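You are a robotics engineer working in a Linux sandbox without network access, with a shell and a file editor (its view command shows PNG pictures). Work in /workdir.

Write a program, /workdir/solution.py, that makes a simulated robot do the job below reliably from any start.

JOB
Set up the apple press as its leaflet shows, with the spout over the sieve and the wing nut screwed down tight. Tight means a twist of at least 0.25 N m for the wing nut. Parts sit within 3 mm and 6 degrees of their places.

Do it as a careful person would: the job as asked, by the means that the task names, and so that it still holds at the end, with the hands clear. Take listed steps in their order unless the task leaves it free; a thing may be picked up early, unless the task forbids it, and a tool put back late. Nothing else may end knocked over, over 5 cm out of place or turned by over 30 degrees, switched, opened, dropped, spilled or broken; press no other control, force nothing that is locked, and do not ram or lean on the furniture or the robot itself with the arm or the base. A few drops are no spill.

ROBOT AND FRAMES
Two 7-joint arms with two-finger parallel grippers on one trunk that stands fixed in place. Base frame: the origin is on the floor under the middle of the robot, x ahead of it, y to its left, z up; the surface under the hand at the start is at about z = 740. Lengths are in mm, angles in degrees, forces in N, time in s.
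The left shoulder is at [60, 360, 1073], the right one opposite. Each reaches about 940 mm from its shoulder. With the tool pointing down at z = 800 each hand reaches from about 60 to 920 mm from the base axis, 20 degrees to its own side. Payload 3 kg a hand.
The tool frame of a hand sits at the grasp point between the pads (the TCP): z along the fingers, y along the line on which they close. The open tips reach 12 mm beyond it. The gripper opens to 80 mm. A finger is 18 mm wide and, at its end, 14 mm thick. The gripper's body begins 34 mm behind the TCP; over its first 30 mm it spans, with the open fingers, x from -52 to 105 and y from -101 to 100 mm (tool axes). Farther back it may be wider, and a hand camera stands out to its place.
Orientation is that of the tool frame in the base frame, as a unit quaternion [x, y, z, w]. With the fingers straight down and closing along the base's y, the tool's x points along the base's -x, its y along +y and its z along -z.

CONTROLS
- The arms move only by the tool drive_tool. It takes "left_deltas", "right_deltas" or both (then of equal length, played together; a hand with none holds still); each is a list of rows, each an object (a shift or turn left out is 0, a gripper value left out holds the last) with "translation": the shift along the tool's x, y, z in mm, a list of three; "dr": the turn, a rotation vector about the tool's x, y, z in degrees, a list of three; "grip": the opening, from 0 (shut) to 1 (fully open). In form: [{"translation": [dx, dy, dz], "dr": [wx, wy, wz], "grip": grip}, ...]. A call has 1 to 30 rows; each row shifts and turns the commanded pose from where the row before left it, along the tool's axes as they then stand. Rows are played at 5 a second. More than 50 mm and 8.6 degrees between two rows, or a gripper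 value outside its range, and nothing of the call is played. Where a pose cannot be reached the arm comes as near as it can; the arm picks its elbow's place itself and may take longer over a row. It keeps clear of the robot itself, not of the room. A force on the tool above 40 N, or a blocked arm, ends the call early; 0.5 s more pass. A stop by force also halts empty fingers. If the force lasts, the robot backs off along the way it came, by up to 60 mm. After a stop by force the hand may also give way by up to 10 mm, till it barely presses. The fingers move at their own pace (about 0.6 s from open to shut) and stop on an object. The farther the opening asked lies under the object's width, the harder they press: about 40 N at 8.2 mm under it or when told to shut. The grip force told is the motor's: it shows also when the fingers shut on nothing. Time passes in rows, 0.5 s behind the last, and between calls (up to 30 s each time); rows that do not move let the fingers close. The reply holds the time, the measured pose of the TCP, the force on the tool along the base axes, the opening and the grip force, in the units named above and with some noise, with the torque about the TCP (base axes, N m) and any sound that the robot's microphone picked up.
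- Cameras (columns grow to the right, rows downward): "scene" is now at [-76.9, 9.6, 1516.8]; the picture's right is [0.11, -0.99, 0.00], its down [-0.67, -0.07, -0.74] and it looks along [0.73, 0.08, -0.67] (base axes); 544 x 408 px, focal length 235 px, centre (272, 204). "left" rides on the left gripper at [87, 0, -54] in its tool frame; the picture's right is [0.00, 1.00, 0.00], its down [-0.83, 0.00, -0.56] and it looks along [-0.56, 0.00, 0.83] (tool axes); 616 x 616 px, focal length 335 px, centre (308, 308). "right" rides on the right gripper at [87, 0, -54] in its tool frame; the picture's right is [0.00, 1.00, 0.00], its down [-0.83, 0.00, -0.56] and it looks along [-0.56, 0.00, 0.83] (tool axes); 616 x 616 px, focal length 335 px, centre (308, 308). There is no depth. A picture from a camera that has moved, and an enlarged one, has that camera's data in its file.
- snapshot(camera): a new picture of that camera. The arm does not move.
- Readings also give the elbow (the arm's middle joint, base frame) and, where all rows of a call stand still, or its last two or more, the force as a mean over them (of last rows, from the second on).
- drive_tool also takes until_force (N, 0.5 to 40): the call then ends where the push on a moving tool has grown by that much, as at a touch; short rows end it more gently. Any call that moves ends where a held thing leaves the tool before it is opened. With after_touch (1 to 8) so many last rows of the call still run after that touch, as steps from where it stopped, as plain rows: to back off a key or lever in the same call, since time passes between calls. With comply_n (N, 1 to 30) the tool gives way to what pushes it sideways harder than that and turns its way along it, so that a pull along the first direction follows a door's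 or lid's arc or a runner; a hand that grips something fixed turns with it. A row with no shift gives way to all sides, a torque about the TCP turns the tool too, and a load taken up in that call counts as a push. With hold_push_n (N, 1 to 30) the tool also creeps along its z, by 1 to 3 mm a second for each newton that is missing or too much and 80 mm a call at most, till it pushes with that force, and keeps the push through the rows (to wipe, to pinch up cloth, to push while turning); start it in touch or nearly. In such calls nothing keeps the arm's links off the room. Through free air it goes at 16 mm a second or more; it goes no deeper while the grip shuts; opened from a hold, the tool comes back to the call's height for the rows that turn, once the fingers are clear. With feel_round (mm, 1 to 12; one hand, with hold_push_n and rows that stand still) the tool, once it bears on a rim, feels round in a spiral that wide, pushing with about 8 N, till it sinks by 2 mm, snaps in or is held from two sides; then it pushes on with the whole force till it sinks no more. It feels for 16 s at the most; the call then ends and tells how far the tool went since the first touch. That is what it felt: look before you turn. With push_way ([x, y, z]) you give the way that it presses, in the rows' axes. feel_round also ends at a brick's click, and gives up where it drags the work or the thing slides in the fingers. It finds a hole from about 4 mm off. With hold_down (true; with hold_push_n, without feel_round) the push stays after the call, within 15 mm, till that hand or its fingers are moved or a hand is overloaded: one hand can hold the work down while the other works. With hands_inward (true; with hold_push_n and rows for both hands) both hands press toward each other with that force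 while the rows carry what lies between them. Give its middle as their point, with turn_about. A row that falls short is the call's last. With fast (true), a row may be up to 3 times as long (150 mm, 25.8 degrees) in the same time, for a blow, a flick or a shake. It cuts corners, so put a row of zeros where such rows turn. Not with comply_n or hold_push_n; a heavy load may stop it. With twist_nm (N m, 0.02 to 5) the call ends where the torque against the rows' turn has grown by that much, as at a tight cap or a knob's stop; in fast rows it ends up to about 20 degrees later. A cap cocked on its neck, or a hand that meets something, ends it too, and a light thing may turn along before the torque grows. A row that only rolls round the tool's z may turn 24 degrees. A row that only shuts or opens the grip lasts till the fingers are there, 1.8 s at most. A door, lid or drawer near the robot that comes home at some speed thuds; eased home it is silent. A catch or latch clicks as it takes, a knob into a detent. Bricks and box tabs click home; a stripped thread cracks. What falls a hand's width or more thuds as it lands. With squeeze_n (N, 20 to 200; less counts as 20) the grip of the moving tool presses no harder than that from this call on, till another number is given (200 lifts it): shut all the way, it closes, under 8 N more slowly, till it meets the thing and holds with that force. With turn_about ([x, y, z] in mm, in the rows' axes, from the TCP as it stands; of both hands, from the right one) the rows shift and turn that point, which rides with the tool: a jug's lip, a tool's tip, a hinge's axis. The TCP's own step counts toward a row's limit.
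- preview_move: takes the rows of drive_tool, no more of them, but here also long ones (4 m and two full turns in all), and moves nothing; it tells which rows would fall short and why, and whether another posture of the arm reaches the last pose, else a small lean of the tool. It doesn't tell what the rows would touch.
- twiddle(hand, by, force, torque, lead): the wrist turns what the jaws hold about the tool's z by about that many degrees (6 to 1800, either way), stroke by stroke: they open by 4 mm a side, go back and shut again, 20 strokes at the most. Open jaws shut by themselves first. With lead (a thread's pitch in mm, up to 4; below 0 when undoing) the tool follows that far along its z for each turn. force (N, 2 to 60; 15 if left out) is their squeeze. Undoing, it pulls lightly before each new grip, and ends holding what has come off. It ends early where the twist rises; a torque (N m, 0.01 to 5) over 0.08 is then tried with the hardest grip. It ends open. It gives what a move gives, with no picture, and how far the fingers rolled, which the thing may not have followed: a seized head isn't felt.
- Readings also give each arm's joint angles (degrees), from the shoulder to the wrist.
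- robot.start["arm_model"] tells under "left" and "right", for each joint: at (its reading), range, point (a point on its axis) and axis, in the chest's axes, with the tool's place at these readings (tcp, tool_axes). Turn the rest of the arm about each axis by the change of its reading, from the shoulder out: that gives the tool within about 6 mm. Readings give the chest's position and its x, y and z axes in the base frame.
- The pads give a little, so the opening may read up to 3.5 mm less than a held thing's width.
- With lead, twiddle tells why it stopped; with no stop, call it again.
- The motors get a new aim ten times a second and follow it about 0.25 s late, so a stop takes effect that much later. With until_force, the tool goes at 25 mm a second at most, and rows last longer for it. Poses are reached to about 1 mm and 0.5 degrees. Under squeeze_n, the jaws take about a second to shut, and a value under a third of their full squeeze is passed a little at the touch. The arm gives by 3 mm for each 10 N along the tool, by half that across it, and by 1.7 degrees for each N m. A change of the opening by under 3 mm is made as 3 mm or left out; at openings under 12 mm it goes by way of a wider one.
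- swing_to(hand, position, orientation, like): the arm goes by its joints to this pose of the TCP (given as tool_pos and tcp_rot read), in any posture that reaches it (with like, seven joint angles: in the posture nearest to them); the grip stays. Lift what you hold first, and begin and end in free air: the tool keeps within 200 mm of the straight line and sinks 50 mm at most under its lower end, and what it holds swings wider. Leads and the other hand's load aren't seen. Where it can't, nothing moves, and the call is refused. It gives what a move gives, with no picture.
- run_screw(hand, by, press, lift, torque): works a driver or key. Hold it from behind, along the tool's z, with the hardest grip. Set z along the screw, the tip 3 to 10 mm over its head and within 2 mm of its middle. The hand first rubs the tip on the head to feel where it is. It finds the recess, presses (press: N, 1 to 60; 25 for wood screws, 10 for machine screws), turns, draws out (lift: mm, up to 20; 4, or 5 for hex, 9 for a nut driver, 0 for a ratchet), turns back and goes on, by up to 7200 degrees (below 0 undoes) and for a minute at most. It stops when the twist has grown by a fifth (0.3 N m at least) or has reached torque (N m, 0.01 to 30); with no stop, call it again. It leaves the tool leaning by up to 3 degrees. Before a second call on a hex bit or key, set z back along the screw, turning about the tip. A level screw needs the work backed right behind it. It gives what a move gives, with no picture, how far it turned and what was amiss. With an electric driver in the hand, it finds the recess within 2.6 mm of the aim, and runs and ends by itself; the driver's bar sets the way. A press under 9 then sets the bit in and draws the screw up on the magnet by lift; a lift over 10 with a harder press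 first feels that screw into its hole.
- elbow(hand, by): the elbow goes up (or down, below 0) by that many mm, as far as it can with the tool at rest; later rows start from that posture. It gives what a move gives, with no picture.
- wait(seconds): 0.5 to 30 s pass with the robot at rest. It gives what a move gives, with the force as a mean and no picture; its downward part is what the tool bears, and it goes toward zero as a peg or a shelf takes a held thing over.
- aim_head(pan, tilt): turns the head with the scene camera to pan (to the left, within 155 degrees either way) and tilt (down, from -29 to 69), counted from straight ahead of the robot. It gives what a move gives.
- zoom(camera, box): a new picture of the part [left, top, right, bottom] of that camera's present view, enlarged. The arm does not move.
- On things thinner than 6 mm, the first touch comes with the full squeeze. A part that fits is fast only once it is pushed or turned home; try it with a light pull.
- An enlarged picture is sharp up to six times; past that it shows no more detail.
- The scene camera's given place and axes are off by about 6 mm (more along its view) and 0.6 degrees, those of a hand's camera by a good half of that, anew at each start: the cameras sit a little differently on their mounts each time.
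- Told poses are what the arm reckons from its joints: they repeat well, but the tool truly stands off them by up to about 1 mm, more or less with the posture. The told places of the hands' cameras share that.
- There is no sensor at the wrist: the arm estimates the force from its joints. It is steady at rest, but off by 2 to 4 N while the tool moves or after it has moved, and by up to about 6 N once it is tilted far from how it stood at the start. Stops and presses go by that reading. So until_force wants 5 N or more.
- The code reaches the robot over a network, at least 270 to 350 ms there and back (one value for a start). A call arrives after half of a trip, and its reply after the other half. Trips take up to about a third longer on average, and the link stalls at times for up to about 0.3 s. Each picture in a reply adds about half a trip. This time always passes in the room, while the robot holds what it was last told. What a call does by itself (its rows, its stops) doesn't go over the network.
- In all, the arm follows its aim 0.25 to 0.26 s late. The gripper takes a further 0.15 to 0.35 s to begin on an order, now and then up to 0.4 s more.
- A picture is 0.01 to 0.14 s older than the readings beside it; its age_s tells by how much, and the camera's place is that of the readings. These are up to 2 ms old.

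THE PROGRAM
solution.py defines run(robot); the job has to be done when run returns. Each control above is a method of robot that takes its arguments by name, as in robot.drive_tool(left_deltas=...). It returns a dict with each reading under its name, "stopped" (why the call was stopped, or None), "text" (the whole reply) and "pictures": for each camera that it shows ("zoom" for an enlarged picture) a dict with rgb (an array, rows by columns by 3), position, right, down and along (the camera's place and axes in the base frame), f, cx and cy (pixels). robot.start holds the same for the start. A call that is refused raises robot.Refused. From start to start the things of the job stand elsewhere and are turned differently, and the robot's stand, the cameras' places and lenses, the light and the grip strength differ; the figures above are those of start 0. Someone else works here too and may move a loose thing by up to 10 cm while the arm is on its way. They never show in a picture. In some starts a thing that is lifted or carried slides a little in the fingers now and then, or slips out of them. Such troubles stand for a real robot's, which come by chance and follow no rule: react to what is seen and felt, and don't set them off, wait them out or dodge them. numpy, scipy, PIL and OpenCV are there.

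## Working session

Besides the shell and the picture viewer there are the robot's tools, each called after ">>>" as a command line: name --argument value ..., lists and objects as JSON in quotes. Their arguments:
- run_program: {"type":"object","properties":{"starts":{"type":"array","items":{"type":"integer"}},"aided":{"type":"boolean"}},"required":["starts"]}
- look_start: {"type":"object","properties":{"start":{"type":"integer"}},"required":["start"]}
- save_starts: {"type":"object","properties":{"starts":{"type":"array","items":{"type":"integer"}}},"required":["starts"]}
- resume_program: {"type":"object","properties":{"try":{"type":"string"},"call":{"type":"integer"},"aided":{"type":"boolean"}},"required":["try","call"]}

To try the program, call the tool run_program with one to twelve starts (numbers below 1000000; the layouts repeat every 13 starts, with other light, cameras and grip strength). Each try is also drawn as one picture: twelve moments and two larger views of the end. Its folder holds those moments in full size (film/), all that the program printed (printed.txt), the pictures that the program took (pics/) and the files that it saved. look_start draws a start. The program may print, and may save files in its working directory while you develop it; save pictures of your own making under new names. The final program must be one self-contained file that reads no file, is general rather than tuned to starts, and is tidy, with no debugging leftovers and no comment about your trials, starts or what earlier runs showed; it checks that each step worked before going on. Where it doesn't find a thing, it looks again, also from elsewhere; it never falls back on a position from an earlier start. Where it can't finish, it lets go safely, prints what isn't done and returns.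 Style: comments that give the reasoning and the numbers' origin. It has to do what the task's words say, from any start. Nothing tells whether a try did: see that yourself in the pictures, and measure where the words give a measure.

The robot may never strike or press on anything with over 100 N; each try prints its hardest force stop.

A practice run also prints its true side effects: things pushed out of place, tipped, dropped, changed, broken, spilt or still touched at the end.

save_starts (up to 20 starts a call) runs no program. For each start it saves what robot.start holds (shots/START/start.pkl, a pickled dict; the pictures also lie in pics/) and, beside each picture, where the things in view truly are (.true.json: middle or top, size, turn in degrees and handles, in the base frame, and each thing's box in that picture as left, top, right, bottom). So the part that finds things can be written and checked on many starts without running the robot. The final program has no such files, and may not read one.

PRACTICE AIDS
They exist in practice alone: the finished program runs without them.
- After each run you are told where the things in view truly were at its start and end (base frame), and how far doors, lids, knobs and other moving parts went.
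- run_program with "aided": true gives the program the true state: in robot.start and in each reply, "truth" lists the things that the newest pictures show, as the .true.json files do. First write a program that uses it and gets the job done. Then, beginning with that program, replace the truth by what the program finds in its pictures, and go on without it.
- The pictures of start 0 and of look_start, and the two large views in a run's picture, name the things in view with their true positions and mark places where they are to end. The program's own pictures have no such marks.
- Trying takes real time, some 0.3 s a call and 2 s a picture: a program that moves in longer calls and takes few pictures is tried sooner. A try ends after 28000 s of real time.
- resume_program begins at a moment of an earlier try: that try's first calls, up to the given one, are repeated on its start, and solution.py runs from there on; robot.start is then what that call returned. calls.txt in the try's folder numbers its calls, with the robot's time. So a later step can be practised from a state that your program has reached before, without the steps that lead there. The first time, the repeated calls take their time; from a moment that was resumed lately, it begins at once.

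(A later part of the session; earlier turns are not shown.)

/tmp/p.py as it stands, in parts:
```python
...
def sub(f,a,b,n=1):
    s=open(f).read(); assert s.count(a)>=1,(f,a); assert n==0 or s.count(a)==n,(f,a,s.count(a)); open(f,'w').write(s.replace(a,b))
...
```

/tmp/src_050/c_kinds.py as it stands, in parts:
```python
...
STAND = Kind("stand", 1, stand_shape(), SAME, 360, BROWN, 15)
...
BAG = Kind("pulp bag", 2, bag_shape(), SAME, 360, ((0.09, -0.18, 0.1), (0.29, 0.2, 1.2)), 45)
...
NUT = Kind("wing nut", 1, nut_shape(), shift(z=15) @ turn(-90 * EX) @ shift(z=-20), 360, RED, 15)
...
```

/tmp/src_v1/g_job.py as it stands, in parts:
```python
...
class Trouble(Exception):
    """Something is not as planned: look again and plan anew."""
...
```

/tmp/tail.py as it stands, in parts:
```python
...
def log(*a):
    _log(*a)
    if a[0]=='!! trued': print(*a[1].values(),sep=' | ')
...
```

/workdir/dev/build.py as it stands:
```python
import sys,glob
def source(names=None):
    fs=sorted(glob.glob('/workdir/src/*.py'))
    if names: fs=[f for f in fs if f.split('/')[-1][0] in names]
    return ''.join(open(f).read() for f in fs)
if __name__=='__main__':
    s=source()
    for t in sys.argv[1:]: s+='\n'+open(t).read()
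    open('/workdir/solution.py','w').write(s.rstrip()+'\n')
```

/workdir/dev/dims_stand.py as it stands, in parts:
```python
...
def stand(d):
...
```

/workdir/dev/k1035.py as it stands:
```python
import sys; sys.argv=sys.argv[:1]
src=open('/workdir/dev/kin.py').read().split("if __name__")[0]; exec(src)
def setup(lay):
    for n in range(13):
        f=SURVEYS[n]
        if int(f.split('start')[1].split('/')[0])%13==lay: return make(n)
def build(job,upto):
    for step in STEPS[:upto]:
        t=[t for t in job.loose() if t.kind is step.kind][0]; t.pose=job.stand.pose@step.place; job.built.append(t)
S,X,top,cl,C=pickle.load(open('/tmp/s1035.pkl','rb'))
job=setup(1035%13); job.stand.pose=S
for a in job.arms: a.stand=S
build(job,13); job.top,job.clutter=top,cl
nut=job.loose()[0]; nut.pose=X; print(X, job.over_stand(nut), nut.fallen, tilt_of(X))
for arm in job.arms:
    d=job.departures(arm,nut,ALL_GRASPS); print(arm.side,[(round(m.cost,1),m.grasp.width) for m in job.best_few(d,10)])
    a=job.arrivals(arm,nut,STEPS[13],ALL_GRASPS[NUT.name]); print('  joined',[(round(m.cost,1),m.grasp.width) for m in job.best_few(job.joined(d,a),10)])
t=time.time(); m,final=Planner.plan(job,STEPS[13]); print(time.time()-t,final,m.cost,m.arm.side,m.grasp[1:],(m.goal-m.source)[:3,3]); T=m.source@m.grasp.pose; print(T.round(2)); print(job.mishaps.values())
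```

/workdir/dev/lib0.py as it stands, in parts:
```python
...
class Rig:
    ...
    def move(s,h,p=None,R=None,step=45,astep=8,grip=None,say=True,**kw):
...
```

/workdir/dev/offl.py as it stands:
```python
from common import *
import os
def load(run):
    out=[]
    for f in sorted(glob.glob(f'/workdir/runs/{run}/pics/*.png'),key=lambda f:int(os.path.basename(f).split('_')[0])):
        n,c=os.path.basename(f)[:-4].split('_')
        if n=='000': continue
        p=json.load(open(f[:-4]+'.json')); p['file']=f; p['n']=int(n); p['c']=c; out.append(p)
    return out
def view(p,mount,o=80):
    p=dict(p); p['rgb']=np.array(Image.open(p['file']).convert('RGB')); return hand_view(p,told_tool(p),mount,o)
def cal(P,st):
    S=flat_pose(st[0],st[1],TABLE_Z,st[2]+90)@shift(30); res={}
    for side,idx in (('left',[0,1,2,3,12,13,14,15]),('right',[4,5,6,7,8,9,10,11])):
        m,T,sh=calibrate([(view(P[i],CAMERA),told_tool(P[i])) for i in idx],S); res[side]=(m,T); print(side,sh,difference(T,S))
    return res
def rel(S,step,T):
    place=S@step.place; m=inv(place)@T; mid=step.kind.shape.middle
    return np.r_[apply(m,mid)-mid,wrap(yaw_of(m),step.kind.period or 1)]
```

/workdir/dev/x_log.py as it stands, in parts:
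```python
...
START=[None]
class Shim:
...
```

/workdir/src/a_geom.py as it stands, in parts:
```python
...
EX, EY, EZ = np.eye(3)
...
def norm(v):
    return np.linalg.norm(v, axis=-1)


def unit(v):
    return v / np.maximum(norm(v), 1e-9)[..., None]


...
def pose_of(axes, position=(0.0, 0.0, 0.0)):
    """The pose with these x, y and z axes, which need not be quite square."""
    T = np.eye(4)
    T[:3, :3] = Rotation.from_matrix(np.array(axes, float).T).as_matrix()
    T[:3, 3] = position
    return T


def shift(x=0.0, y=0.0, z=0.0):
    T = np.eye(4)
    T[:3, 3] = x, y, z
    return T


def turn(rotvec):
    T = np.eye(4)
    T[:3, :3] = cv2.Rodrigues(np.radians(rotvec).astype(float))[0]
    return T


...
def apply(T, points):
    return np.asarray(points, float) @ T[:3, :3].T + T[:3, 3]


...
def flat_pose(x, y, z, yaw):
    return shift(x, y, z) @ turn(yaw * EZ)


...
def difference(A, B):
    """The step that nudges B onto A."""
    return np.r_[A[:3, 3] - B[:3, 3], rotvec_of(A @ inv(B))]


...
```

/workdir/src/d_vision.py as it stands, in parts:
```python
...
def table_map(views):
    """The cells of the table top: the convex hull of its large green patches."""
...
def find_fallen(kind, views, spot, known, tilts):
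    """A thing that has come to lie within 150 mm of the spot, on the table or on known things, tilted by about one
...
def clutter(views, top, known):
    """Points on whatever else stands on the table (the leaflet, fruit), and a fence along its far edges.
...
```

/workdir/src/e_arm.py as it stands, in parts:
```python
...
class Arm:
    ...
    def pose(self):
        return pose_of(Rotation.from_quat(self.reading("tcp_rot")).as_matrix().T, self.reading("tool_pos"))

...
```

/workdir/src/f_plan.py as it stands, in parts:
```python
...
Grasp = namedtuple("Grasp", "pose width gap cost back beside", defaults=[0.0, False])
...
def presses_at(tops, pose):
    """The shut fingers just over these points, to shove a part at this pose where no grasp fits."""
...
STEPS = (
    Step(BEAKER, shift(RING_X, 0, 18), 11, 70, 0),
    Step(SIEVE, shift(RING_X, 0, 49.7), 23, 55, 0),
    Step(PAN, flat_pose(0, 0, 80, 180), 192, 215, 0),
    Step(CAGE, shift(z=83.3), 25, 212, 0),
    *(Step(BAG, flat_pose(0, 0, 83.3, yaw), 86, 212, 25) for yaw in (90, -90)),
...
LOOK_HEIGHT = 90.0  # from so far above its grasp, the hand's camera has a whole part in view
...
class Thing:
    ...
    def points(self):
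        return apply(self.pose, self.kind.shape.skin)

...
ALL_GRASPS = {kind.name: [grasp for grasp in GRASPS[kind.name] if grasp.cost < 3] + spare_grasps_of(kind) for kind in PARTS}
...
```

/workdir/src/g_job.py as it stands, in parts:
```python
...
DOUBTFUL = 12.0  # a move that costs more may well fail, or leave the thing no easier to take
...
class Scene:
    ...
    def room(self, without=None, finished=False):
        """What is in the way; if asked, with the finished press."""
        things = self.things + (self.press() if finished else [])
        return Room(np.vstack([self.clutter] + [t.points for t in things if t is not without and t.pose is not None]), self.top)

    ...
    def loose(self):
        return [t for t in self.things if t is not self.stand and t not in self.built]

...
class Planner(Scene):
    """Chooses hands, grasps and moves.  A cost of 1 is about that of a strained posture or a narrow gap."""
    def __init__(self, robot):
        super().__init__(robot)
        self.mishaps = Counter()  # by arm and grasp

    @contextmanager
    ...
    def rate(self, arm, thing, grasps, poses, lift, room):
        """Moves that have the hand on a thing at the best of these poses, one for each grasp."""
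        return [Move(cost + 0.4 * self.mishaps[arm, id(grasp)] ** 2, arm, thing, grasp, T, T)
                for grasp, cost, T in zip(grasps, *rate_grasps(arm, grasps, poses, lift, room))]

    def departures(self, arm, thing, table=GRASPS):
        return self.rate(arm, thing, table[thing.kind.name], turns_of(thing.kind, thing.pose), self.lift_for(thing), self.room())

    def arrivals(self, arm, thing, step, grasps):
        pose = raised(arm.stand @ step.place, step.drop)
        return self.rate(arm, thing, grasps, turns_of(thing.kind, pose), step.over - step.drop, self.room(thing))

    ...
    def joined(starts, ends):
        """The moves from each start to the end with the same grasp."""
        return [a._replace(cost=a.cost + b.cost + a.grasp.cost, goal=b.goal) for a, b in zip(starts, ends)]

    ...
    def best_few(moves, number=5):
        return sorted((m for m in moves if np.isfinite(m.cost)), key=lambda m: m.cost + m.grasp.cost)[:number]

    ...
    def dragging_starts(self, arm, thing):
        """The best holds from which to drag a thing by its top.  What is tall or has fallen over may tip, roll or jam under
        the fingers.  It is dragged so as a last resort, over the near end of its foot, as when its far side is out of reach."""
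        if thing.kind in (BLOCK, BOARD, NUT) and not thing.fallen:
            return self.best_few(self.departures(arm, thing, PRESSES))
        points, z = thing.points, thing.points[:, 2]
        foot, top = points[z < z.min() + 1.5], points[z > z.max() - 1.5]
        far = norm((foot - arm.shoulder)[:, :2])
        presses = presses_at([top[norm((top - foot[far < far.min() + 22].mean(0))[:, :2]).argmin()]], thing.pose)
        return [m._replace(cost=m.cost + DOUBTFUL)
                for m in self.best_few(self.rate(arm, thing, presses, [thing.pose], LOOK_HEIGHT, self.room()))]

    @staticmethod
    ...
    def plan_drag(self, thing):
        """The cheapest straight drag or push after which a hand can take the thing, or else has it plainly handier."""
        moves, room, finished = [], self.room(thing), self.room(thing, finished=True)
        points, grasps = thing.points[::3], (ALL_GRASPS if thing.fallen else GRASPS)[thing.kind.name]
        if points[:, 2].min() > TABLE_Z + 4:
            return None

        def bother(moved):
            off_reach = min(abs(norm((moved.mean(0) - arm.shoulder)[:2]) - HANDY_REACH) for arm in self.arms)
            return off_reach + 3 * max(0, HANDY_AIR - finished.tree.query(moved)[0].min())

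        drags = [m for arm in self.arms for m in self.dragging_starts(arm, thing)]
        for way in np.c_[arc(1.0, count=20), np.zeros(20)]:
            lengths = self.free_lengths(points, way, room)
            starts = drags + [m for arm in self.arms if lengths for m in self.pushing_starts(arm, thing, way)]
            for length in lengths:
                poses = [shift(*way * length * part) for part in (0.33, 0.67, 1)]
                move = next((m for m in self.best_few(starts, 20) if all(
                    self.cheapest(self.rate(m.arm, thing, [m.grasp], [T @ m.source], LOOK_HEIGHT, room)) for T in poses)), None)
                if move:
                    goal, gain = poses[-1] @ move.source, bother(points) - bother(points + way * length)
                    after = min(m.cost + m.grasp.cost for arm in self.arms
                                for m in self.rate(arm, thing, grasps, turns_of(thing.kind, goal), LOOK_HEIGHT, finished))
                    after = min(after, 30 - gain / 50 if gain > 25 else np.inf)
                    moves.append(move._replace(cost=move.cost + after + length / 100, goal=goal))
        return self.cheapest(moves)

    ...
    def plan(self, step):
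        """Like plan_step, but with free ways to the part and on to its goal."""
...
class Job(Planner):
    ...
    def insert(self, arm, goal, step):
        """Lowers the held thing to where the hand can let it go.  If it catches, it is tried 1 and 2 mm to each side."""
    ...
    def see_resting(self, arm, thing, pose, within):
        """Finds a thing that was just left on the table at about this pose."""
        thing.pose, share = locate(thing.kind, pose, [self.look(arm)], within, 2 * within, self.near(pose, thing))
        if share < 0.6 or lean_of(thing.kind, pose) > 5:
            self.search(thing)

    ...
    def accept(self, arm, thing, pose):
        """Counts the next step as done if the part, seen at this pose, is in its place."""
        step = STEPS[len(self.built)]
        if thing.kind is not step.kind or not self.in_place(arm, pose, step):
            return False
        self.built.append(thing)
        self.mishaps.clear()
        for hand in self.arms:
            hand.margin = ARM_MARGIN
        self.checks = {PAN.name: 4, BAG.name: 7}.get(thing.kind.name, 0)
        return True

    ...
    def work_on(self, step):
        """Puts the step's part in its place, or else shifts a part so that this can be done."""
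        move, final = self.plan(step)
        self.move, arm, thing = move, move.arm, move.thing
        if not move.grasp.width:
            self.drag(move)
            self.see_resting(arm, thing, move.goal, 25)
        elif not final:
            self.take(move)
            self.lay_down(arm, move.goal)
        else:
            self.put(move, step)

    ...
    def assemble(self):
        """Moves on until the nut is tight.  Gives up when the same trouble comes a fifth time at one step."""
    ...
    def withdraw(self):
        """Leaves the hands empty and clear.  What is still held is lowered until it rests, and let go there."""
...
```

```bash
cd /workdir; cat > dev/k1046b.py <<'E'
import sys; sys.argv=sys.argv[:1]
sys.path.insert(0,'/workdir/dev')
import offl as O, numpy as np, pickle
P=O.load('081_start1046'); byn={p['n']:p for p in P}
best=None
C=O.cal(P,(595,104,-88))
def V(ns,side='left'):
    return [O.view(byn[n],C[byn[n]['c'] if byn[n]['c']!='zoom' else side][0],0 if byn[n]['c']!='right' else 80) for n in ns]
S=C['left'][1]; known=[(O.STAND.shape,S)]+[(s.kind.shape,S@s.place) for s in O.STEPS[:5]]
out=[]
for ns in ([395,399,403,406],[458,463,467,470]):
    X,m=O.find_fallen(O.BAG,V(ns),np.array([969,351,765.]),known,np.arange(45,181,22.5)); print(m,O.apply(X,O.BAG.shape.middle)); print(X); out.append(X)
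wide=[O.view(P[i],C['left' if i<4 else 'right'][0]) for i in range(8)]; top=O.table_map(wide)
cl=O.clutter(V([472,474,476,478,482,484,486,488]),top,known+[(O.BAG.shape,X)])
near=cl[O.norm(cl[:,:2]-(969,351))<120]; print(len(cl),len(near),near.min(0) if len(near) else 0,near.max(0) if len(near) else 0)
pickle.dump((S,out,top,cl,C),open('/tmp/s1046.pkl','wb'))
E
(OMP_NUM_THREADS=1 python3 dev/k1046b.py 2>&1 | tail -30) > /tmp/o46.txt &
cat > dev/knut.py <<'E'
import sys; sys.argv=sys.argv[:1]
src=open('/workdir/dev/k1035.py').read().split("for arm in job.arms:\n    d=")[0]; exec(src)
def all_round(point, axis, width, gap=4.0):
    across = EX if axis[2] else np.cross(axis, EZ)
    closing = pose_of([across, axis, np.cross(across, axis)], point)
    return [Grasp(closing @ turn(angle * EY) @ turn(roll * EZ) @ shift(z=-3), width, gap, 1.0, 45.0) for angle in range(0, 360, 15) for roll in (0, 180)]
extra=[g for x in (-32,32) for g in all_round((x,0,35),EY,7.2)]
T2={NUT.name:ALL_GRASPS[NUT.name]+extra}
def tell(tag):
    r=[]
    for tab in (ALL_GRASPS,T2):
        d=[m for arm in job.arms for m in job.departures(arm,nut,tab)]; b=job.best_few(d,999)
        r.append((len(b),round(b[0].cost,1) if b else None))
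    print(tag,r,flush=True)
tell('real')
arm=job.arms[0]; d=job.departures(arm,nut,T2); a=job.arrivals(arm,nut,STEPS[13],T2[NUT.name]); print([(round(m.cost,1),m.grasp.pose[:3,2].round(2).tolist()) for m in job.best_few(job.joined(d,a),4)])
for x,y,yaw in ((0,100.5,0),(-60,100.5,0),(-120,100.5,0),(60,100.5,0),(0,-100.5,0),(105.5,0,90),(0,108,20),(0,126,90)):
    nut.pose=S@flat_pose(x,y,0,yaw)@turn(1*EX); tell(('hub',x,y,yaw))
E
OMP_NUM_THREADS=1 python3 dev/knut.py 2>&1 | tail -12; wait; cat /tmp/o46.txt
```

```text
 [  0.01  -0.03   1.   740.31]
 [  0.     0.     0.     1.  ]] False True 1.5362730923456365
real [(0, None), (0, None)]
[]
('hub', 0, 100.5, 0) [(0, None), (0, None)]
('hub', -60, 100.5, 0) [(0, None), (0, None)]
('hub', -120, 100.5, 0) [(0, None), (9, np.float64(0.1))]
('hub', 60, 100.5, 0) [(0, None), (0, None)]
('hub', 0, -100.5, 0) [(0, None), (0, None)]
('hub', 105.5, 0, 90) [(0, None), (0, None)]
('hub', 0, 108, 20) [(0, None), (0, None)]
('hub', 0, 126, 90) [(8, np.float64(0.1)), (15, np.float64(0.0))]
left 0.9034877463083898 [-0.11  0.46 -0.02  0.    0.   -0.34]
right 0.9142368878576805 [-0.03 -0.46  0.13  0.    0.   -0.49]
0.9818148402059099 [969.29 348.06 765.66]
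[[  0.58  -0.14   0.8  944.09]
 [ -0.79   0.11   0.6  323.49]
 [ -0.17  -0.98  -0.04 793.2 ]
 [  0.     0.     0.     1.  ]]
0.9507112889049467 [967.9  351.48 764.21]
[[  0.58   0.08   0.81 936.67]
 [ -0.8   -0.13   0.59 333.65]
 [  0.15  -0.99  -0.01 790.73]
 [  0.     0.     0.     1.  ]]
8976 0 0 0
```

```bash
cd /workdir; cp -r src dev/keep/src_081; cat dev/p.py; cat dev/common.py | head -20; python3 - <<'E'
f='/workdir/src/g_job.py'; s=open(f).read()
old='''        presses = presses_at([top[norm((top - foot[far < far.min() + 22].mean(0))[:, :2]).argmin()]], thing.pose)
        return [m._replace(cost=m.cost + DOUBTFUL)
                for m in self.best_few(self.rate(arm, thing, presses, [thing.pose], LOOK_HEIGHT, self.room()))]
'''
new='''        heel = foot[far < far.min() + 22].mean(0)
        spot = top[norm((top - heel)[:, :2]).argmin()]
        if norm((foot - spot)[:, :2]).min() > 8:  # pressed where it overhangs its foot, it would only rock
            spot = np.r_[heel[:2], z[norm((points - heel)[:, :2]) < 12].max()]
        holds = self.rate(arm, thing, presses_at([spot], thing.pose), [thing.pose], LOOK_HEIGHT, self.room())
        return [m._replace(cost=m.cost + DOUBTFUL) for m in self.best_few(holds)]
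'''
assert old in s; s=s.replace(old,new)
old='''                    moves.append(move._replace(cost=move.cost + after + length / 100, goal=goal))
'''
new='''                    failures = sum(way @ futile > 0.8 for futile in self.futile_ways)
                    moves.append(move._replace(cost=move.cost + after + length / 100 + 4 * failures, goal=goal))
'''
assert old in s; s=s.replace(old,new)
old='''        self.mishaps = Counter()  # by arm and grasp
'''
new=old+'''        self.futile_ways = []  # in which a thing did not follow the fingers
'''
assert old in s; s=s.replace(old,new)
old='''        self.mishaps.clear()
'''
new='''        self.mishaps, self.futile_ways = Counter(), []
'''
assert old in s; s=s.replace(old,new)
old='''            self.see_resting(arm, thing, move.goal, 25)
'''
new=old+'''            if norm(difference(thing.pose, move.source)) < 10:
                self.futile_ways.append(unit((move.goal - move.source)[:3, 3]))
                raise Trouble(f"a {thing.kind.name} did not follow the fingers")
'''
assert old in s; s=s.replace(old,new)
open(f,'w').write(s)
E
cat > dev/k1046.py <<'E'
import sys; sys.argv=sys.argv[:1]
src=open('/workdir/dev/k1035.py').read().split("S,X,top")[0]; exec(src)
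S,XS,top,cl,C=pickle.load(open('/tmp/s1046.pkl','rb'))
for X in XS[::-1]:
    job=setup(1046%13); job.stand.pose=S
    for a in job.arms: a.stand=S
    build(job,5); job.top,job.clutter=top,cl
    bag=[t for t in job.loose() if t.kind is BAG][0]; bag.pose=X
    for arm in job.arms: print(arm.side,[(round(m.cost,1),(m.source@m.grasp.pose)[:3,3].round().tolist()) for m in job.dragging_starts(arm,bag)])
    t=time.time()
    try: m,final=Planner.plan(job,STEPS[5])
    except Trouble as e: print(e,time.time()-t); continue
    print(time.time()-t,final,m.cost,m.arm.side,m.grasp[1:],(m.goal-m.source)[:3,3]); T=m.source@m.grasp.pose; print(T.round(2)); print(job.mishaps.values(),flush=True)
E
grep -n "def difference" -A4 src/a_geom.py
(OMP_NUM_THREADS=1 python3 dev/k1046.py 2>&1 | tail -30) > /tmp/o46.txt & OMP_NUM_THREADS=1 python3 dev/k1035.py 2>&1 | tail -7; wait; cat /tmp/o46.txt
```

```text
import re
def sub(f,a,b,n=1):
    s=open(f).read(); assert s.count(a)>=1,(f,a); assert n==0 or s.count(a)==n,(f,a,s.count(a)); open(f,'w').write(s.replace(a,b))
def between(f,a,b,new):
    s=open(f).read(); i=s.index(a); j=s.index(b,i) if b else len(s); open(f,'w').write(s[:i]+new+s[j:])
import sys; sys.path.insert(0,'/workdir/dev')
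from build import source
exec(compile(source(),'src','exec'))
import pickle,glob,json,time
from PIL import Image
np.set_printoptions(precision=2,suppress=True,linewidth=170)
def tile(L,out='/tmp/m.png',cols=3,size=None):
    if size: L=[cv2.resize(np.ascontiguousarray(i),(size,size*i.shape[0]//i.shape[1]),interpolation=cv2.INTER_AREA) for i in L]
    cols=min(cols,len(L)); h=max(i.shape[0] for i in L); w=max(i.shape[1] for i in L)
    W=np.zeros((h*((len(L)+cols-1)//cols),w*cols,3),np.uint8)
    for k,i in enumerate(L): W[h*(k//cols):h*(k//cols)+i.shape[0],w*(k%cols):w*(k%cols)+i.shape[1]]=i
    Image.fromarray(W).save(out)
def toolpose(r,h): return pose_of(Rotation.from_quat(r[h+'_tcp_rot']).as_matrix().T,r[h+'_tool_pos'])
NAMES={'press stand':'stand','juice beaker':'beaker','juice sieve':'sieve','drip pan':'pan','slatted cage':'cage','apple pulp bag':'bag','half-moon board':'board','pressing block':'block','pressure plate':'plate','wing nut':'nut'}
def true_poses(truth):
    out=[]
    for t in truth:
        n=NAMES.get(t['name']); 
        if not n: continue
        x,y,_=t['centre']; yaw=t['yaw']; z=t['foot_top_z'][0]
100:def difference(A, B):
101-    """The step that nudges B onto A."""
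102-    return np.r_[A[:3, 3] - B[:3, 3], rotvec_of(A @ inv(B))]
103-
104-
  joined []
52.669883489608765 False 14.201905646918371 left (0, 0, 1.0377777777777777, 0.0, False) [-30.9   95.11   0.  ]
[[ -0.64  -0.74  -0.18 667.24]
 [ -0.47   0.57  -0.67 140.78]
 [  0.6   -0.35  -0.72 793.13]
 [  0.     0.     0.     1.  ]]
dict_values([])
left [(np.float64(12.7), [946.0, 330.0, 808.0]), (np.float64(12.8), [944.0, 346.0, 808.0]), (np.float64(12.9), [944.0, 330.0, 808.0]), (np.float64(13.0), [948.0, 331.0, 808.0]), (np.float64(13.1), [942.0, 346.0, 808.0])]
right []
58.15103220939636 False 14.882245013655371 left (0, 0, 1.0377777777777777, 0.0, False) [-100.    0.    0.]
[[  0.62   0.36   0.69 946.17]
 [  0.5   -0.87  -0.   330.23]
 [  0.6    0.35  -0.72 807.96]
 [  0.     0.     0.     1.  ]]
dict_values([])
left []
right []
no hand can get at a pulp bag 40.70995736122131
```

```bash
cd /workdir; python3 - <<'E'
import sys; sys.path.insert(0,'dev')
from p import sub
sub('src/g_job.py','''        if norm((foot - spot)[:, :2]).min() > 8:  # pressed where it overhangs its foot, it would only rock
            spot = np.r_[heel[:2], z[norm((points - heel)[:, :2]) < 12].max()]
''','''        if norm((foot - spot)[:, :2]).min() > 8:  # pressed where it overhangs its foot, it would only rock
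            spot = np.r_[heel[:2], z[norm((points - heel)[:, :2]) < 17].max()]  # the shut fingertips span twice that
''')
E
sed -i 's/for X in XS\[::-1\]/for X in XS[:1]/' dev/k1046.py
(OMP_NUM_THREADS=1 python3 dev/k1046.py 2>&1 | tail -30) > /tmp/o46.txt & OMP_NUM_THREADS=1 python3 dev/k1035.py 2>&1 | tail -7; wait; cat /tmp/o46.txt
sed -n '700,716p' runs/081_start1035/calls.txt; python3 - <<'E'
L=[l.split() for l in open('/workdir/runs/081_start1046/calls.txt')]
for i in range(1,len(L)):
    if int(L[i][0])>330 and float(L[i][1])-float(L[i-1][1])>28: print(L[i][0],L[i][1],[x[3][:4] for x in L[i:i+9]])
E
head -3 runs/081_start1046/calls.txt; grep -n "class Link" -A75 src/e_arm.py
```

```text
  joined []
52.39432144165039 False 14.202047542717192 left (0, 0, 1.0377777777777777, 0.0, False) [-30.9   95.11   0.  ]
[[ -0.64  -0.74  -0.18 667.24]
 [ -0.47   0.57  -0.67 140.78]
 [  0.6   -0.35  -0.72 795.89]
 [  0.     0.     0.     1.  ]]
dict_values([])
left []
right []
no hand can get at a pulp bag 40.88076663017273
700 1835.0 s drive_tool
701 1838.9 s drive_tool
702 1840.3 s wait
703 1840.7 s zoom
704 1844.1 s drive_tool
705 1845.4 s wait
706 1845.8 s zoom
707 1849.3 s drive_tool
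708 1850.6 s wait
709 1851.0 s zoom
710 1858.1 s drive_tool
711 1860.0 s drive_tool
712 1861.3 s wait
713 1861.6 s zoom
714 1897.4 s drive_tool
715 1905.0 s drive_tool
716 1905.4 s snapshot
345 999.9 ['driv', 'wait', 'zoom', 'driv', 'driv', 'wait', 'zoom', 'driv', 'wait']
390 1129.2 ['driv', 'driv', 'driv', 'snap', 'driv', 'driv', 'driv', 'snap', 'driv']
452 1314.2 ['driv', 'snap', 'driv', 'snap', 'driv', 'snap', 'driv', 'snap', 'driv']
485 1422.7 ['driv', 'snap', 'driv', 'snap', 'driv', 'snap', 'driv', 'snap', 'driv']
518 1531.4 ['driv', 'snap', 'driv', 'snap', 'driv', 'snap', 'driv', 'snap', 'driv']
551 1639.8 ['driv', 'snap', 'driv', 'snap', 'driv', 'snap', 'driv', 'snap', 'driv']
584 1748.7 ['driv', 'swin', 'driv']
1 2.1 s drive_tool
2 4.6 s drive_tool
3 7.2 s drive_tool
87:class Link:
88-    """The robot, with its latest readings."""
89-
90-    def __init__(self, robot):
91-        self.robot = robot
92-        self.readings = dict(robot.start)
93-
94-    def call(self, control, **arguments):
95-        try:
96-            reply = getattr(self.robot, control)(**arguments)
97-        except self.robot.Refused as refusal:
98-            raise Trouble(f"the robot refused {control}: {refusal}") from refusal
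99-        self.readings.update(reply)
100-        return reply
101-
102-
103-class Arm:
104-    def __init__(self, link, side):
105-        self.link, self.side = link, side
106-        self.sign = 1 if side == "left" else -1
107-        start = link.robot.start
108-        self.chain = Chain(start["arm_model"][side], pose_of(start["chest axes"], start["chest position"]))
109-        self.shoulder = self.chain.points[0]
110-        self.home = shift(430, self.sign * 490, 1110) @ DOWN  # above all things, and out of the other arm's way
111-        self.margin = ARM_MARGIN
112-        self.mount, self.offset = CAMERA, np.zeros(3)  # the camera on the hand; its told place against the tool's
113-        self.stand = None  # the stand's pose as this arm reckons it
114-        self.held = self.grasp = self.grip = None  # the thing in the hand, how it was taken, its pose in the tool's frame
115-
116-    def reading(self, name):
117-        return np.array(self.link.readings[f"{self.side}_{name}"], float)
118-
119-    @property
120-    def pose(self):
121-        return pose_of(Rotation.from_quat(self.reading("tcp_rot")).as_matrix().T, self.reading("tool_pos"))
122-
123-    @property
124-    def opening(self):
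125-        return float(self.reading("opening"))
126-
127-    @property
128-    def holding(self):
129-        """Whether the thing is still between the fingers.  The pads give by up to 3.5 mm."""
130-        return self.opening > max(self.grasp.width - 6, 0.8)
131-
132-    @property
133-    def free_roll(self):
134-        """How far the last joint lets the hand turn clockwise and back, with 14 degrees to spare."""
135-        q7 = self.reading("joint angles")[6]
136-        room = self.chain.high[6] - q7 - 14, q7 - self.chain.low[6] - 14
137-        return room if self.chain.axes[6] @ self.chain.tool[:3, 2] > 0 else room[::-1]
138-
139-    def spheres(self, q):
140-        """The arm from the gripper's neck to the elbow as balls: their middles for each posture, and their radii.
141-        The forearm's bar and the wrist's lobe stand out toward the robot's middle."""
142-        points, axes, tool = self.chain.forward(q)
143-        neck = [(0, 0, -150), (0, 0, -200), (0, 0, -245), (55, 0, -125), (-55, 0, -125)]
144-        wrist, back, inward = points[:, 4], self.sign * axes[:, 4], -self.sign * axes[:, 5]
145-        forearm = [(0, 0), (0, 75), (60, 85), (120, 80), (170, 10), (240, 0), (310, 0)]
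146-        middles = [tool[:, :3, :3] @ p + tool[:, :3, 3] for p in neck]
147-        middles += [wrist + a * back + b * inward for a, b in forearm] + [points[:, 3]]
148-        return np.stack(middles, 1), np.array([48, 48, 48, 28, 28, 60, 58, 42, 42, 62, 62, 62, 78])
149-
150-    def drive(self, poses, speed=45.0, spin=8.0, opening=None, rest=0, **options):
151-        """Goes through the poses, by at most speed mm and spin degrees a row, then stands still for rest rows.
152-        Returns why the robot stopped early, or None."""
153-        rows, last = [], self.pose
154-        for goal in poses:
155-            start, step = last, difference(goal, last)
156-            count = int(max(1, np.ceil(norm(step[:3]) / speed), np.ceil(norm(step[3:]) / spin)))
157-            for k in range(1, count + 1):
158-                here = nudged(start, step * k / count)
159-                delta, last = inv(last) @ here, here
160-                rows.append({"translation": delta[:3, 3].tolist(), "dr": rotvec_of(delta).tolist()})
161-        return self.play(rows, opening, rest, **options)
162-
```

```bash
cd /workdir; python3 - <<'E'
import sys; sys.path.insert(0,'dev')
from p import sub
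sub('src/g_job.py','foot, top = points[z < z.min() + 1.5], points[z > z.max() - 1.5]','foot, top = points[z < z.min() + 3.5], points[z > z.max() - 1.5]')
E
cat > dev/x_plain.py <<'E'
RESUME=None
# practice only: resumes a plain try from a state that was worked out from its pictures
def run(robot):
    try:
        n=1035 if robot.start['clock']>1500 else 1046
        S,X,top,cl,C=pickle.load(open(f'/workdir/dev/s{n}.pkl','rb'))
        start=pickle.load(open(f'/workdir/shots/{n}/start.pkl','rb')); START[0]=start; NCALL[0]=713 if n==1035 else 389
        job=Job(Shim(robot,start)); job.link.readings.update({k:v for k,v in robot.start.items() if k!='pictures'})
        job.stand=Thing(STAND,S); job.built=[Thing(s.kind,S@s.place) for s in STEPS[:13 if n==1035 else 5]]
        job.things=[job.stand]+job.built+[Thing(NUT,X) if n==1035 else Thing(BAG,X[0])]; job.top,job.clutter=top,cl
        for a in job.arms: a.mount,a.stand=C[a.side]
        if n==1046: del STEPS_[6:]
        job.assemble(); print('done'); job.withdraw()
    except Exception:
        log(traceback.format_exc()); print(traceback.format_exc()[-300:])
    log('== end cpu',round(time.process_time()))
E
sed -i 's/        if n==1046: del STEPS_\[6:\]/        if n==1046:\n            job.plan_fetch=lambda:None; adv=job.advance\n            def advance():\n                if len(job.built)==6: job.tight=True\n                else: adv()\n            job.advance=advance/' dev/x_plain.py
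cp /tmp/s1035.pkl /tmp/s1046.pkl dev/; python3 -c "
import pickle
for n in (1035,1046):
    s=open(f'/workdir/dev/s{n}.pkl','rb').read(); print(b'offl' in s, b'common' in s)"
OMP_NUM_THREADS=1 python3 dev/k1046.py 2>&1 | tail -9; bash dev/mk.sh x_plain
```

```text
False False
False False
left [(np.float64(12.8), [948.0, 332.0, 812.0]), (np.float64(12.9), [948.0, 331.0, 812.0]), (np.float64(12.9), [952.0, 324.0, 816.0]), (np.float64(13.0), [950.0, 340.0, 816.0]), (np.float64(13.1), [950.0, 324.0, 816.0])]
right []
51.45412731170654 False 15.170729951523588 left (0, 0, 0.5377777777777777, 0.0, False) [-100.    0.    0.]
[[  0.72  -0.     0.69 948.14]
 [ -0.    -1.     0.   331.96]
 [  0.69   0.    -0.72 811.95]
 [  0.     0.     0.     1.  ]]
dict_values([])
```

>>> save_starts --starts '[1035,1046]'

```text
shots/1035: start.pkl, pics/000_scene.true.json, pics/000_right.true.json, pics/000_left.true.json
shots/1046: start.pkl, pics/000_scene.true.json, pics/000_right.true.json, pics/000_left.true.json
```

>>> resume_program --try "081_start1046" --call 389

```text
start 1046: the program ran to its end; ended at 2252 s after 372 calls; force stops 0; side effects: press bag2 is still touched; picture: runs/083_start1046/film.png
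truly, at the start (base frame, mm): press stand middle [595.0, 104.0, 873.0], turned -88.0 degrees; juice beaker middle [516.0, 264.0, 765.0], turned -101.0 degrees; juice sieve middle [827.0, 326.0, 753.0], turned 124.0 degrees; drip pan middle [666.0, 341.0, 751.0], turned -99.0 degrees; slatted cage middle [740.0, -86.0, 780.0], turned -166.0 degrees; apple pulp bag middle [717.0, 511.0, 776.0], turned 134.0 degrees; half-moon board middle [637.0, -245.0, 756.0], turned -95.0 degrees; apple pulp bag middle [958.0, 343.0, 776.0], turned 2.0 degrees; half-moon board middle [696.0, -429.0, 756.0], turned -147.0 degrees; pressing block middle [790.0, 81.0, 750.0], turned -24.0 degrees; pressing block middle [533.0, -253.0, 750.0], turned -166.0 degrees; pressing block middle [620.0, -111.0, 750.0], turned -69.0 degrees; pressing block middle [759.0, -255.0, 750.0], turned 169.0 degrees; pressure plate middle [513.0, -346.0, 750.0], turned 137.0 degrees; wing nut middle [526.0, 383.0, 755.0], turned -83.0 degrees
truly, at the end (base frame, mm): press stand middle [595.0, 104.0, 873.0], turned -88.0 degrees; juice beaker middle [522.0, 102.0, 783.0], turned -130.0 degrees; juice sieve middle [523.0, 103.0, 803.0], turned -179.0 degrees; drip pan middle [613.0, 105.0, 831.0], turned -88.0 degrees; slatted cage middle [626.0, 106.0, 863.0], turned 1.0 degrees; apple pulp bag middle [597.0, 104.0, 859.0], turned 92.0 degrees; half-moon board middle [637.0, -245.0, 756.0], turned -95.0 degrees; apple pulp bag middle [968.0, 353.0, 765.0], turned -45.0 degrees; half-moon board middle [696.0, -429.0, 756.0], turned -147.0 degrees; pressing block middle [746.0, -58.0, 750.0], turned -22.0 degrees; pressing block middle [533.0, -253.0, 750.0], turned -166.0 degrees; pressing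 block middle [620.0, -111.0, 750.0], turned -69.0 degrees; pressing block middle [759.0, -255.0, 750.0], turned 169.0 degrees; pressure plate middle [513.0, -346.0, 750.0], turned 137.0 degrees; wing nut middle [526.0, 383.0, 755.0], turned -83.0 degrees; apple middle [1010.0, 570.0, 773.0], turned -20.0 degrees
Looking again: the fingers did not meet a pulp bag.
Looking again: the fingers did not meet a pulp bag.
Looking again: the fingers did not meet a pulp bag.
Looking again: the fingers did not meet a pulp bag.
self.drag(move)
    ~~~~~~~~~^^^^^^
  File "solution.py", line 2469, in g
    try: return f(self,*a,**k)
                ~^^^^^^^^^^^^^
  File "solution.py", line 2099, in drag
    raise Trouble(f"the fingers did not meet a {thing.kind.name}")
<run_path>.Trouble: the fingers did not meet a pulp bag
```

```bash
cd /workdir; d=$(ls -d runs/082*); echo $d; grep -E "==|!!|TROUBLE|STOP" $d/log.txt | cut -c1-220 | head -60
```

```text
ls: cannot access 'runs/082*': No such file or directory
grep: /log.txt: No such file or directory
```

```bash
cd /workdir; d=runs/083_start1046; grep -n -A12 "== drag" $d/log.txt | cut -c1-230 | head -56
```

```text
2:== drag pulp bag left gNone cost=15.2 from [944.09 323.49 793.2 ] yaw -54 to [844.09 323.49 793.2 ] yaw -54 cpu=13
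3- 390 t=1110 drive l n=7  p=[737.5, 209.3, 1038.7] F=[-1.8, -0.4, -0.6] M=[-0.02, -0.59, -0.02] o=0.0 g=17.3 q7=-188.8 q=[16.7, 15.5, -3.4]  
4-     err [-0.3 -1.  -0.7 -0.   0.2  0. ]
5- 391 t=1113 drive l n=2 {'until_force': 21.0} p=[767.4, 227.5, 1019.6] F=[-2.2, -1.8, -1.0] M=[0.07, -0.64, 0.13] o=0.0 g=17.5 q7=-189.9 q=[13.6, 21.2, -2.2]  
6-     err [-0.5 -0.2 -0.2 -0.1  0.1 -0.1]
7- 392 t=1115 drive l n=8  p=[948.9, 332.1, 902.4] F=[-0.6, 0.0, -0.8] M=[0.09, -0.47, -0.04] o=0.0 g=17.4 q7=-183.7 q=[7.1, 63.8, -7.7]  
8-     err [ 0.8  0.1  0.4  0.1 -0.2  0. ]
9- 393 snapshot left 
10-     fit bag share=0.93 d=[-0.29  0.54 -0.   -0.    0.   -0.13] at=[943.8  323.27 793.19] yaw=-53.7 tilt=92.3
11- 394 t=1120 drive l n=3 {'until_force': 7.0} p=[947.5, 330.8, 815.6] F=[-2.4, -0.6, -1.3] M=[0.01, -0.79, -0.06] o=0.0 g=17.8 q7=-182.2 q=[5.5, 75.6, -5.7]  
12-     err [-0.4 -0.9 -0.3 -0.4 -0.2  0.1]
13- 395 t=1122 drive l n=1 {'until_force': 7.0} p=[947.4, 331.9, 806.2] F=[-1.4, -2.1, 1.2] M=[0.1, -0.52, 0.13] o=0.0 g=17.3 q7=-181.4 q=[5.6, 77.4, -6.3] STOP stopped in row 1 (left hand): the force on the tool changed by as muc
14- 396 t=1125 drive l n=13 {'hold_push_n': 6, 'push_way': [-0.6952745062547566, 0.004458182785494205, 0.718730467949186]} p=[848.8, 332.3, 774.8] F=[0.2, 0.2, -1.7] M=[0.04, -0.55, 0.09] o=0.0 g=17.3 q7=-182.4 q=[4.6, 61.5, -1.9]
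--
60:== drag pulp bag left gNone cost=14.5 from [932.15 334.01 790.65] yaw -49 to [832.15 334.01 790.65] yaw -49 cpu=62
61- 423 t=1236 drive l n=27  p=[932.5, 341.7, 894.6] F=[0.2, -0.9, -2.0] M=[0.15, -0.57, -0.02] o=0.0 g=17.7 q7=-160.5 q=[-6.0, 60.8, 8.4]  
62-     err [ 0.4 -0.1 -0.3 -0.  -0.   0.1]
63- 424 snapshot left 
64-     fit bag share=0.93 d=[-0.19  0.2  -0.   -0.    0.   -0.12] at=[931.96 333.45 790.65] yaw=-49.2 tilt=90.6
65- 425 t=1241 drive l n=3 {'until_force': 7.0} p=[932.2, 341.0, 809.8] F=[-2.9, -1.1, -0.5] M=[0.19, -0.65, 0.04] o=0.0 g=17.4 q7=-159.0 q=[-4.6, 72.1, 6.3]  
66-     err [ 0.3 -0.3  0.9 -0.1 -0.   0.1]
67- 426 t=1243 drive l n=1 {'until_force': 7.0} p=[932.5, 341.3, 802.5] F=[-1.5, -0.8, 0.5] M=[0.26, -0.5, 0.09] o=0.0 g=17.3 q7=-159.0 q=[-4.6, 73.4, 6.4] STOP stopped in row 1 (left hand): the force on the tool changed by as muc
68- 427 t=1246 drive l n=13 {'hold_push_n': 6, 'push_way': [-0.6952812876579445, -0.0007500337515188183, 0.718737343180443]} p=[833.3, 341.6, 772.3] F=[-0.6, -0.4, -0.9] M=[0.07, -0.6, 0.11] o=0.0 g=17.2 q7=-145.4 q=[7.0, 60.6, -1
69-     err [  0.8   0.3 -30.2  -0.2  -0.   -0.1]
70- 428 t=1248 drive l n=6  p=[833.2, 341.0, 861.9] F=[-0.6, -0.4, -2.9] M=[0.02, -0.63, 0.02] o=0.0 g=16.8 q7=-145.2 q=[2.9, 47.9, -7.4]  
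71-     err [-0.1 -0.6 -0.4  0.2 -0.  -0.4]
72- 429 snapshot left 
--
114:== drag pulp bag left gNone cost=15.0 from [945.03 322.76 792.47] yaw -46 to [845.03 322.76 792.47] yaw -46 cpu=110
115- 454 t=1358 drive l n=27  p=[948.8, 332.3, 901.1] F=[-0.1, -2.1, 0.0] M=[0.25, -0.42, 0.18] o=0.0 g=17.1 q7=-160.0 q=[-5.5, 64.4, 10.1]  
116-     err [ 0.3  1.  -0.2  0.1 -0.   0.3]
117- 455 snapshot left 
118-     fit bag share=0.93 d=[-0.02 -0.11 -0.   -0.    0.   -0.3 ] at=[945.01 321.89 792.47] yaw=-46.1 tilt=91.7
119- 456 t=1363 drive l n=3 {'until_force': 7.0} p=[948.6, 330.2, 815.7] F=[-1.5, 0.3, -1.1] M=[0.0, -0.57, 0.11] o=0.0 g=17.3 q7=-161.2 q=[-4.7, 76.8, 9.9]  
120-     err [ 0.1 -0.2  0.4  0.  -0.  -0.3]
121- 457 t=1365 drive l n=1 {'until_force': 7.0} p=[948.9, 330.3, 800.4] F=[-1.7, -0.1, 2.8] M=[0.0, -0.63, 0.09] o=0.0 g=16.9 q7=-161.0 q=[-4.1, 80.0, 9.5]  
122-     err [ 0.4 -0.1  3.1  0.1 -0.2  0.2]
123-TROUBLE drag the fingers did not meet a pulp bag
124-STATE 457
125-== recover
126-== search pulp bag
--
213:== drag pulp bag left gNone cost=15.0 from [945.47 323.02 792.5 ] yaw -45 to [845.47 323.02 792.5 ] yaw -45 cpu=138
214- 512 t=1512 drive l n=7  p=[737.4, 210.0, 1038.2] F=[-0.2, -0.4, 0.3] M=[0.19, -0.34, 0.07] o=0.0 g=17.2 q7=-186.8 q=[13.8, 15.5, -0.8]  
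215-     err [-0.6  0.6 -0.6  0.3  0.5 -0.1]
216- 513 t=1514 drive l n=2 {'until_force': 21.0} p=[768.0, 226.3, 1019.2] F=[-2.4, -1.5, -0.8] M=[0.09, -0.49, 0.21] o=0.0 g=16.9 q7=-187.2 q=[11.5, 21.4, -0.3]  
217-     err [-0.1 -0.5  0.   0.1 -0.2 -0.1]
218- 514 t=1517 drive l n=8  p=[948.7, 330.5, 900.5] F=[0.7, -0.7, -0.9] M=[0.1, -0.37, 0.1] o=0.0 g=17.8 q7=-181.6 q=[5.5, 63.7, -5.2]  
219-     err [-0.4 -0.7 -0.8 -0.4  0.1 -0. ]
220- 515 snapshot left 
221-     fit bag share=0.93 d=[-0.27  0.17 -0.   -0.    0.   -0.19] at=[945.2  322.44 792.5 ] yaw=-45.6 tilt=91.8
222- 516 t=1522 drive l n=3 {'until_force': 7.0} p=[949.0, 330.9, 816.3] F=[0.1, 0.3, -0.1] M=[-0.07, -0.41, 0.0] o=0.0 g=17.5 q7=-179.6 q=[4.7, 75.9, -4.8]  
223-     err [0.2 0.3 1.  0.1 0.1 0.2]
224- 517 t=1524 drive l n=1 {'until_force': 7.0} p=[949.3, 330.2, 800.5] F=[-1.4, -0.5, 1.8] M=[0.08, -0.52, 0.15] o=0.0 g=17.4 q7=-179.1 q=[4.5, 79.1, -4.7] STOP stopped in row 1 (left hand): the force on the tool changed by as m
225- 518 t=1527 drive l n=13 {'hold_push_n': 6, 'push_way': [-0.6934082938002779, 0.0018540328711237378, 0.7205425044028287]} p=[850.1, 330.6, 769.4] F=[-0.9, -1.5, -0.8] M=[0.15, -0.57, 0.22] o=0.0 g=17.4 q7=-178.5 q=[4.9, 62.4, 
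--
```

```bash
cd /workdir; cp -r src dev/keep/src_083; rm -r src; cp -r dev/keep/src_081 src; python3 dev/build.py; cmp solution.py dev/keep/cand_081.py && cmp solution.py runs/081_start1040/solution.py && echo "solution.py = the version of run 081"; ls -la runs/081_start1037/film; python3 -c "
from PIL import Image; import glob
for f in sorted(glob.glob('/workdir/runs/081_start1037/film/*'))[-3:]: print(f, Image.open(f).size if f.endswith('png') or f.endswith('jpg') else '')"
```

```text
solution.py = the version of run 081
total 2936
drwxr-xr-x 2 agent agent   4096 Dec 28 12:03 .
drwxr-xr-x 4 agent agent   4096 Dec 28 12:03 ..
-rw-r--r-- 1 agent agent 292812 Jan  1  1970 00_0s.png
-rw-r--r-- 1 agent agent 239774 Jan  1  1970 01_42s.png
-rw-r--r-- 1 agent agent 243133 Jan  1  1970 02_92s.png
-rw-r--r-- 1 agent agent 239699 Jan  1  1970 03_154s.png
-rw-r--r-- 1 agent agent 240313 Jan  1  1970 04_251s.png
-rw-r--r-- 1 agent agent 238963 Jan  1  1970 05_359s.png
-rw-r--r-- 1 agent agent 236454 Jan  1  1970 06_574s.png
-rw-r--r-- 1 agent agent 239364 Jan  1  1970 07_802s.png
-rw-r--r-- 1 agent agent 239655 Jan  1  1970 08_998s.png
-rw-r--r-- 1 agent agent 235934 Jan  1  1970 09_1172s.png
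-rw-r--r-- 1 agent agent 235416 Jan  1  1970 10_1446s.png
-rw-r--r-- 1 agent agent 292014 Jan  1  1970 11_1624s.png
/workdir/runs/081_start1037/film/09_1172s.png (640, 400)
/workdir/runs/081_start1037/film/10_1446s.png (640, 400)
/workdir/runs/081_start1037/film/11_1624s.png (640, 400)
```

View /workdir/runs/081_start1036/film.png

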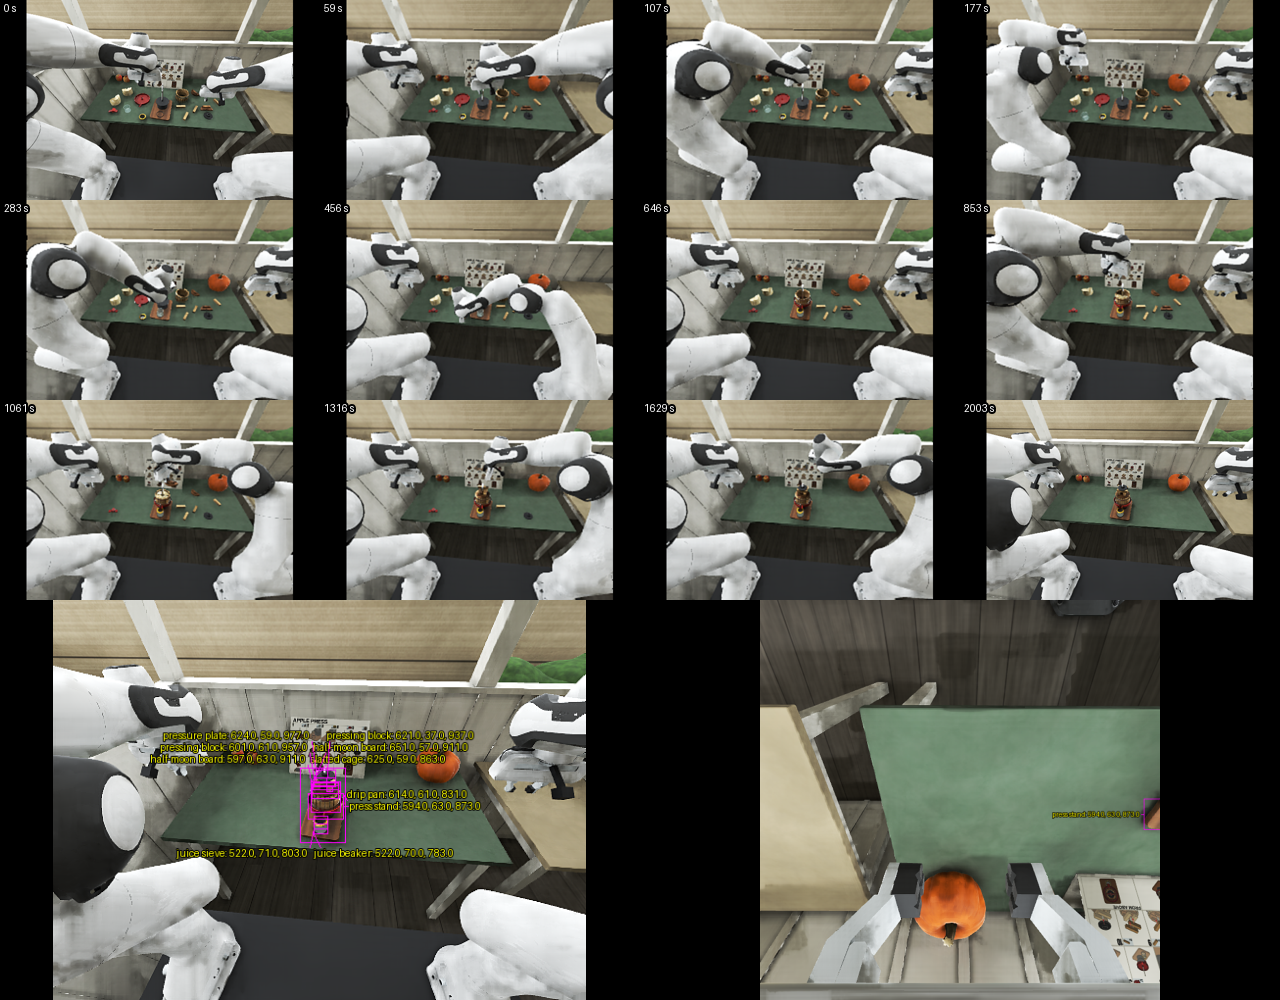

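```bash
cd /workdir; python3 - <<'E'
from PIL import Image, ImageDraw
for g,ns in enumerate(((1037,1038,1039),(1040,1041,1042),(1043,1044,1045))):
    W=Image.new('RGB',(1200,3*510))
    for k,n in enumerate(ns):
        im=Image.open(f'runs/081_start{n}/film.png').convert('RGB').crop((120,705,520,875)).resize((1200,510),Image.BICUBIC)
        ImageDraw.Draw(im).text((4,4),str(n),fill=(255,0,0)); W.paste(im,(0,510*k))
    W.save(f'/tmp/end{g}.png')
E
```

```text
(no output)
```

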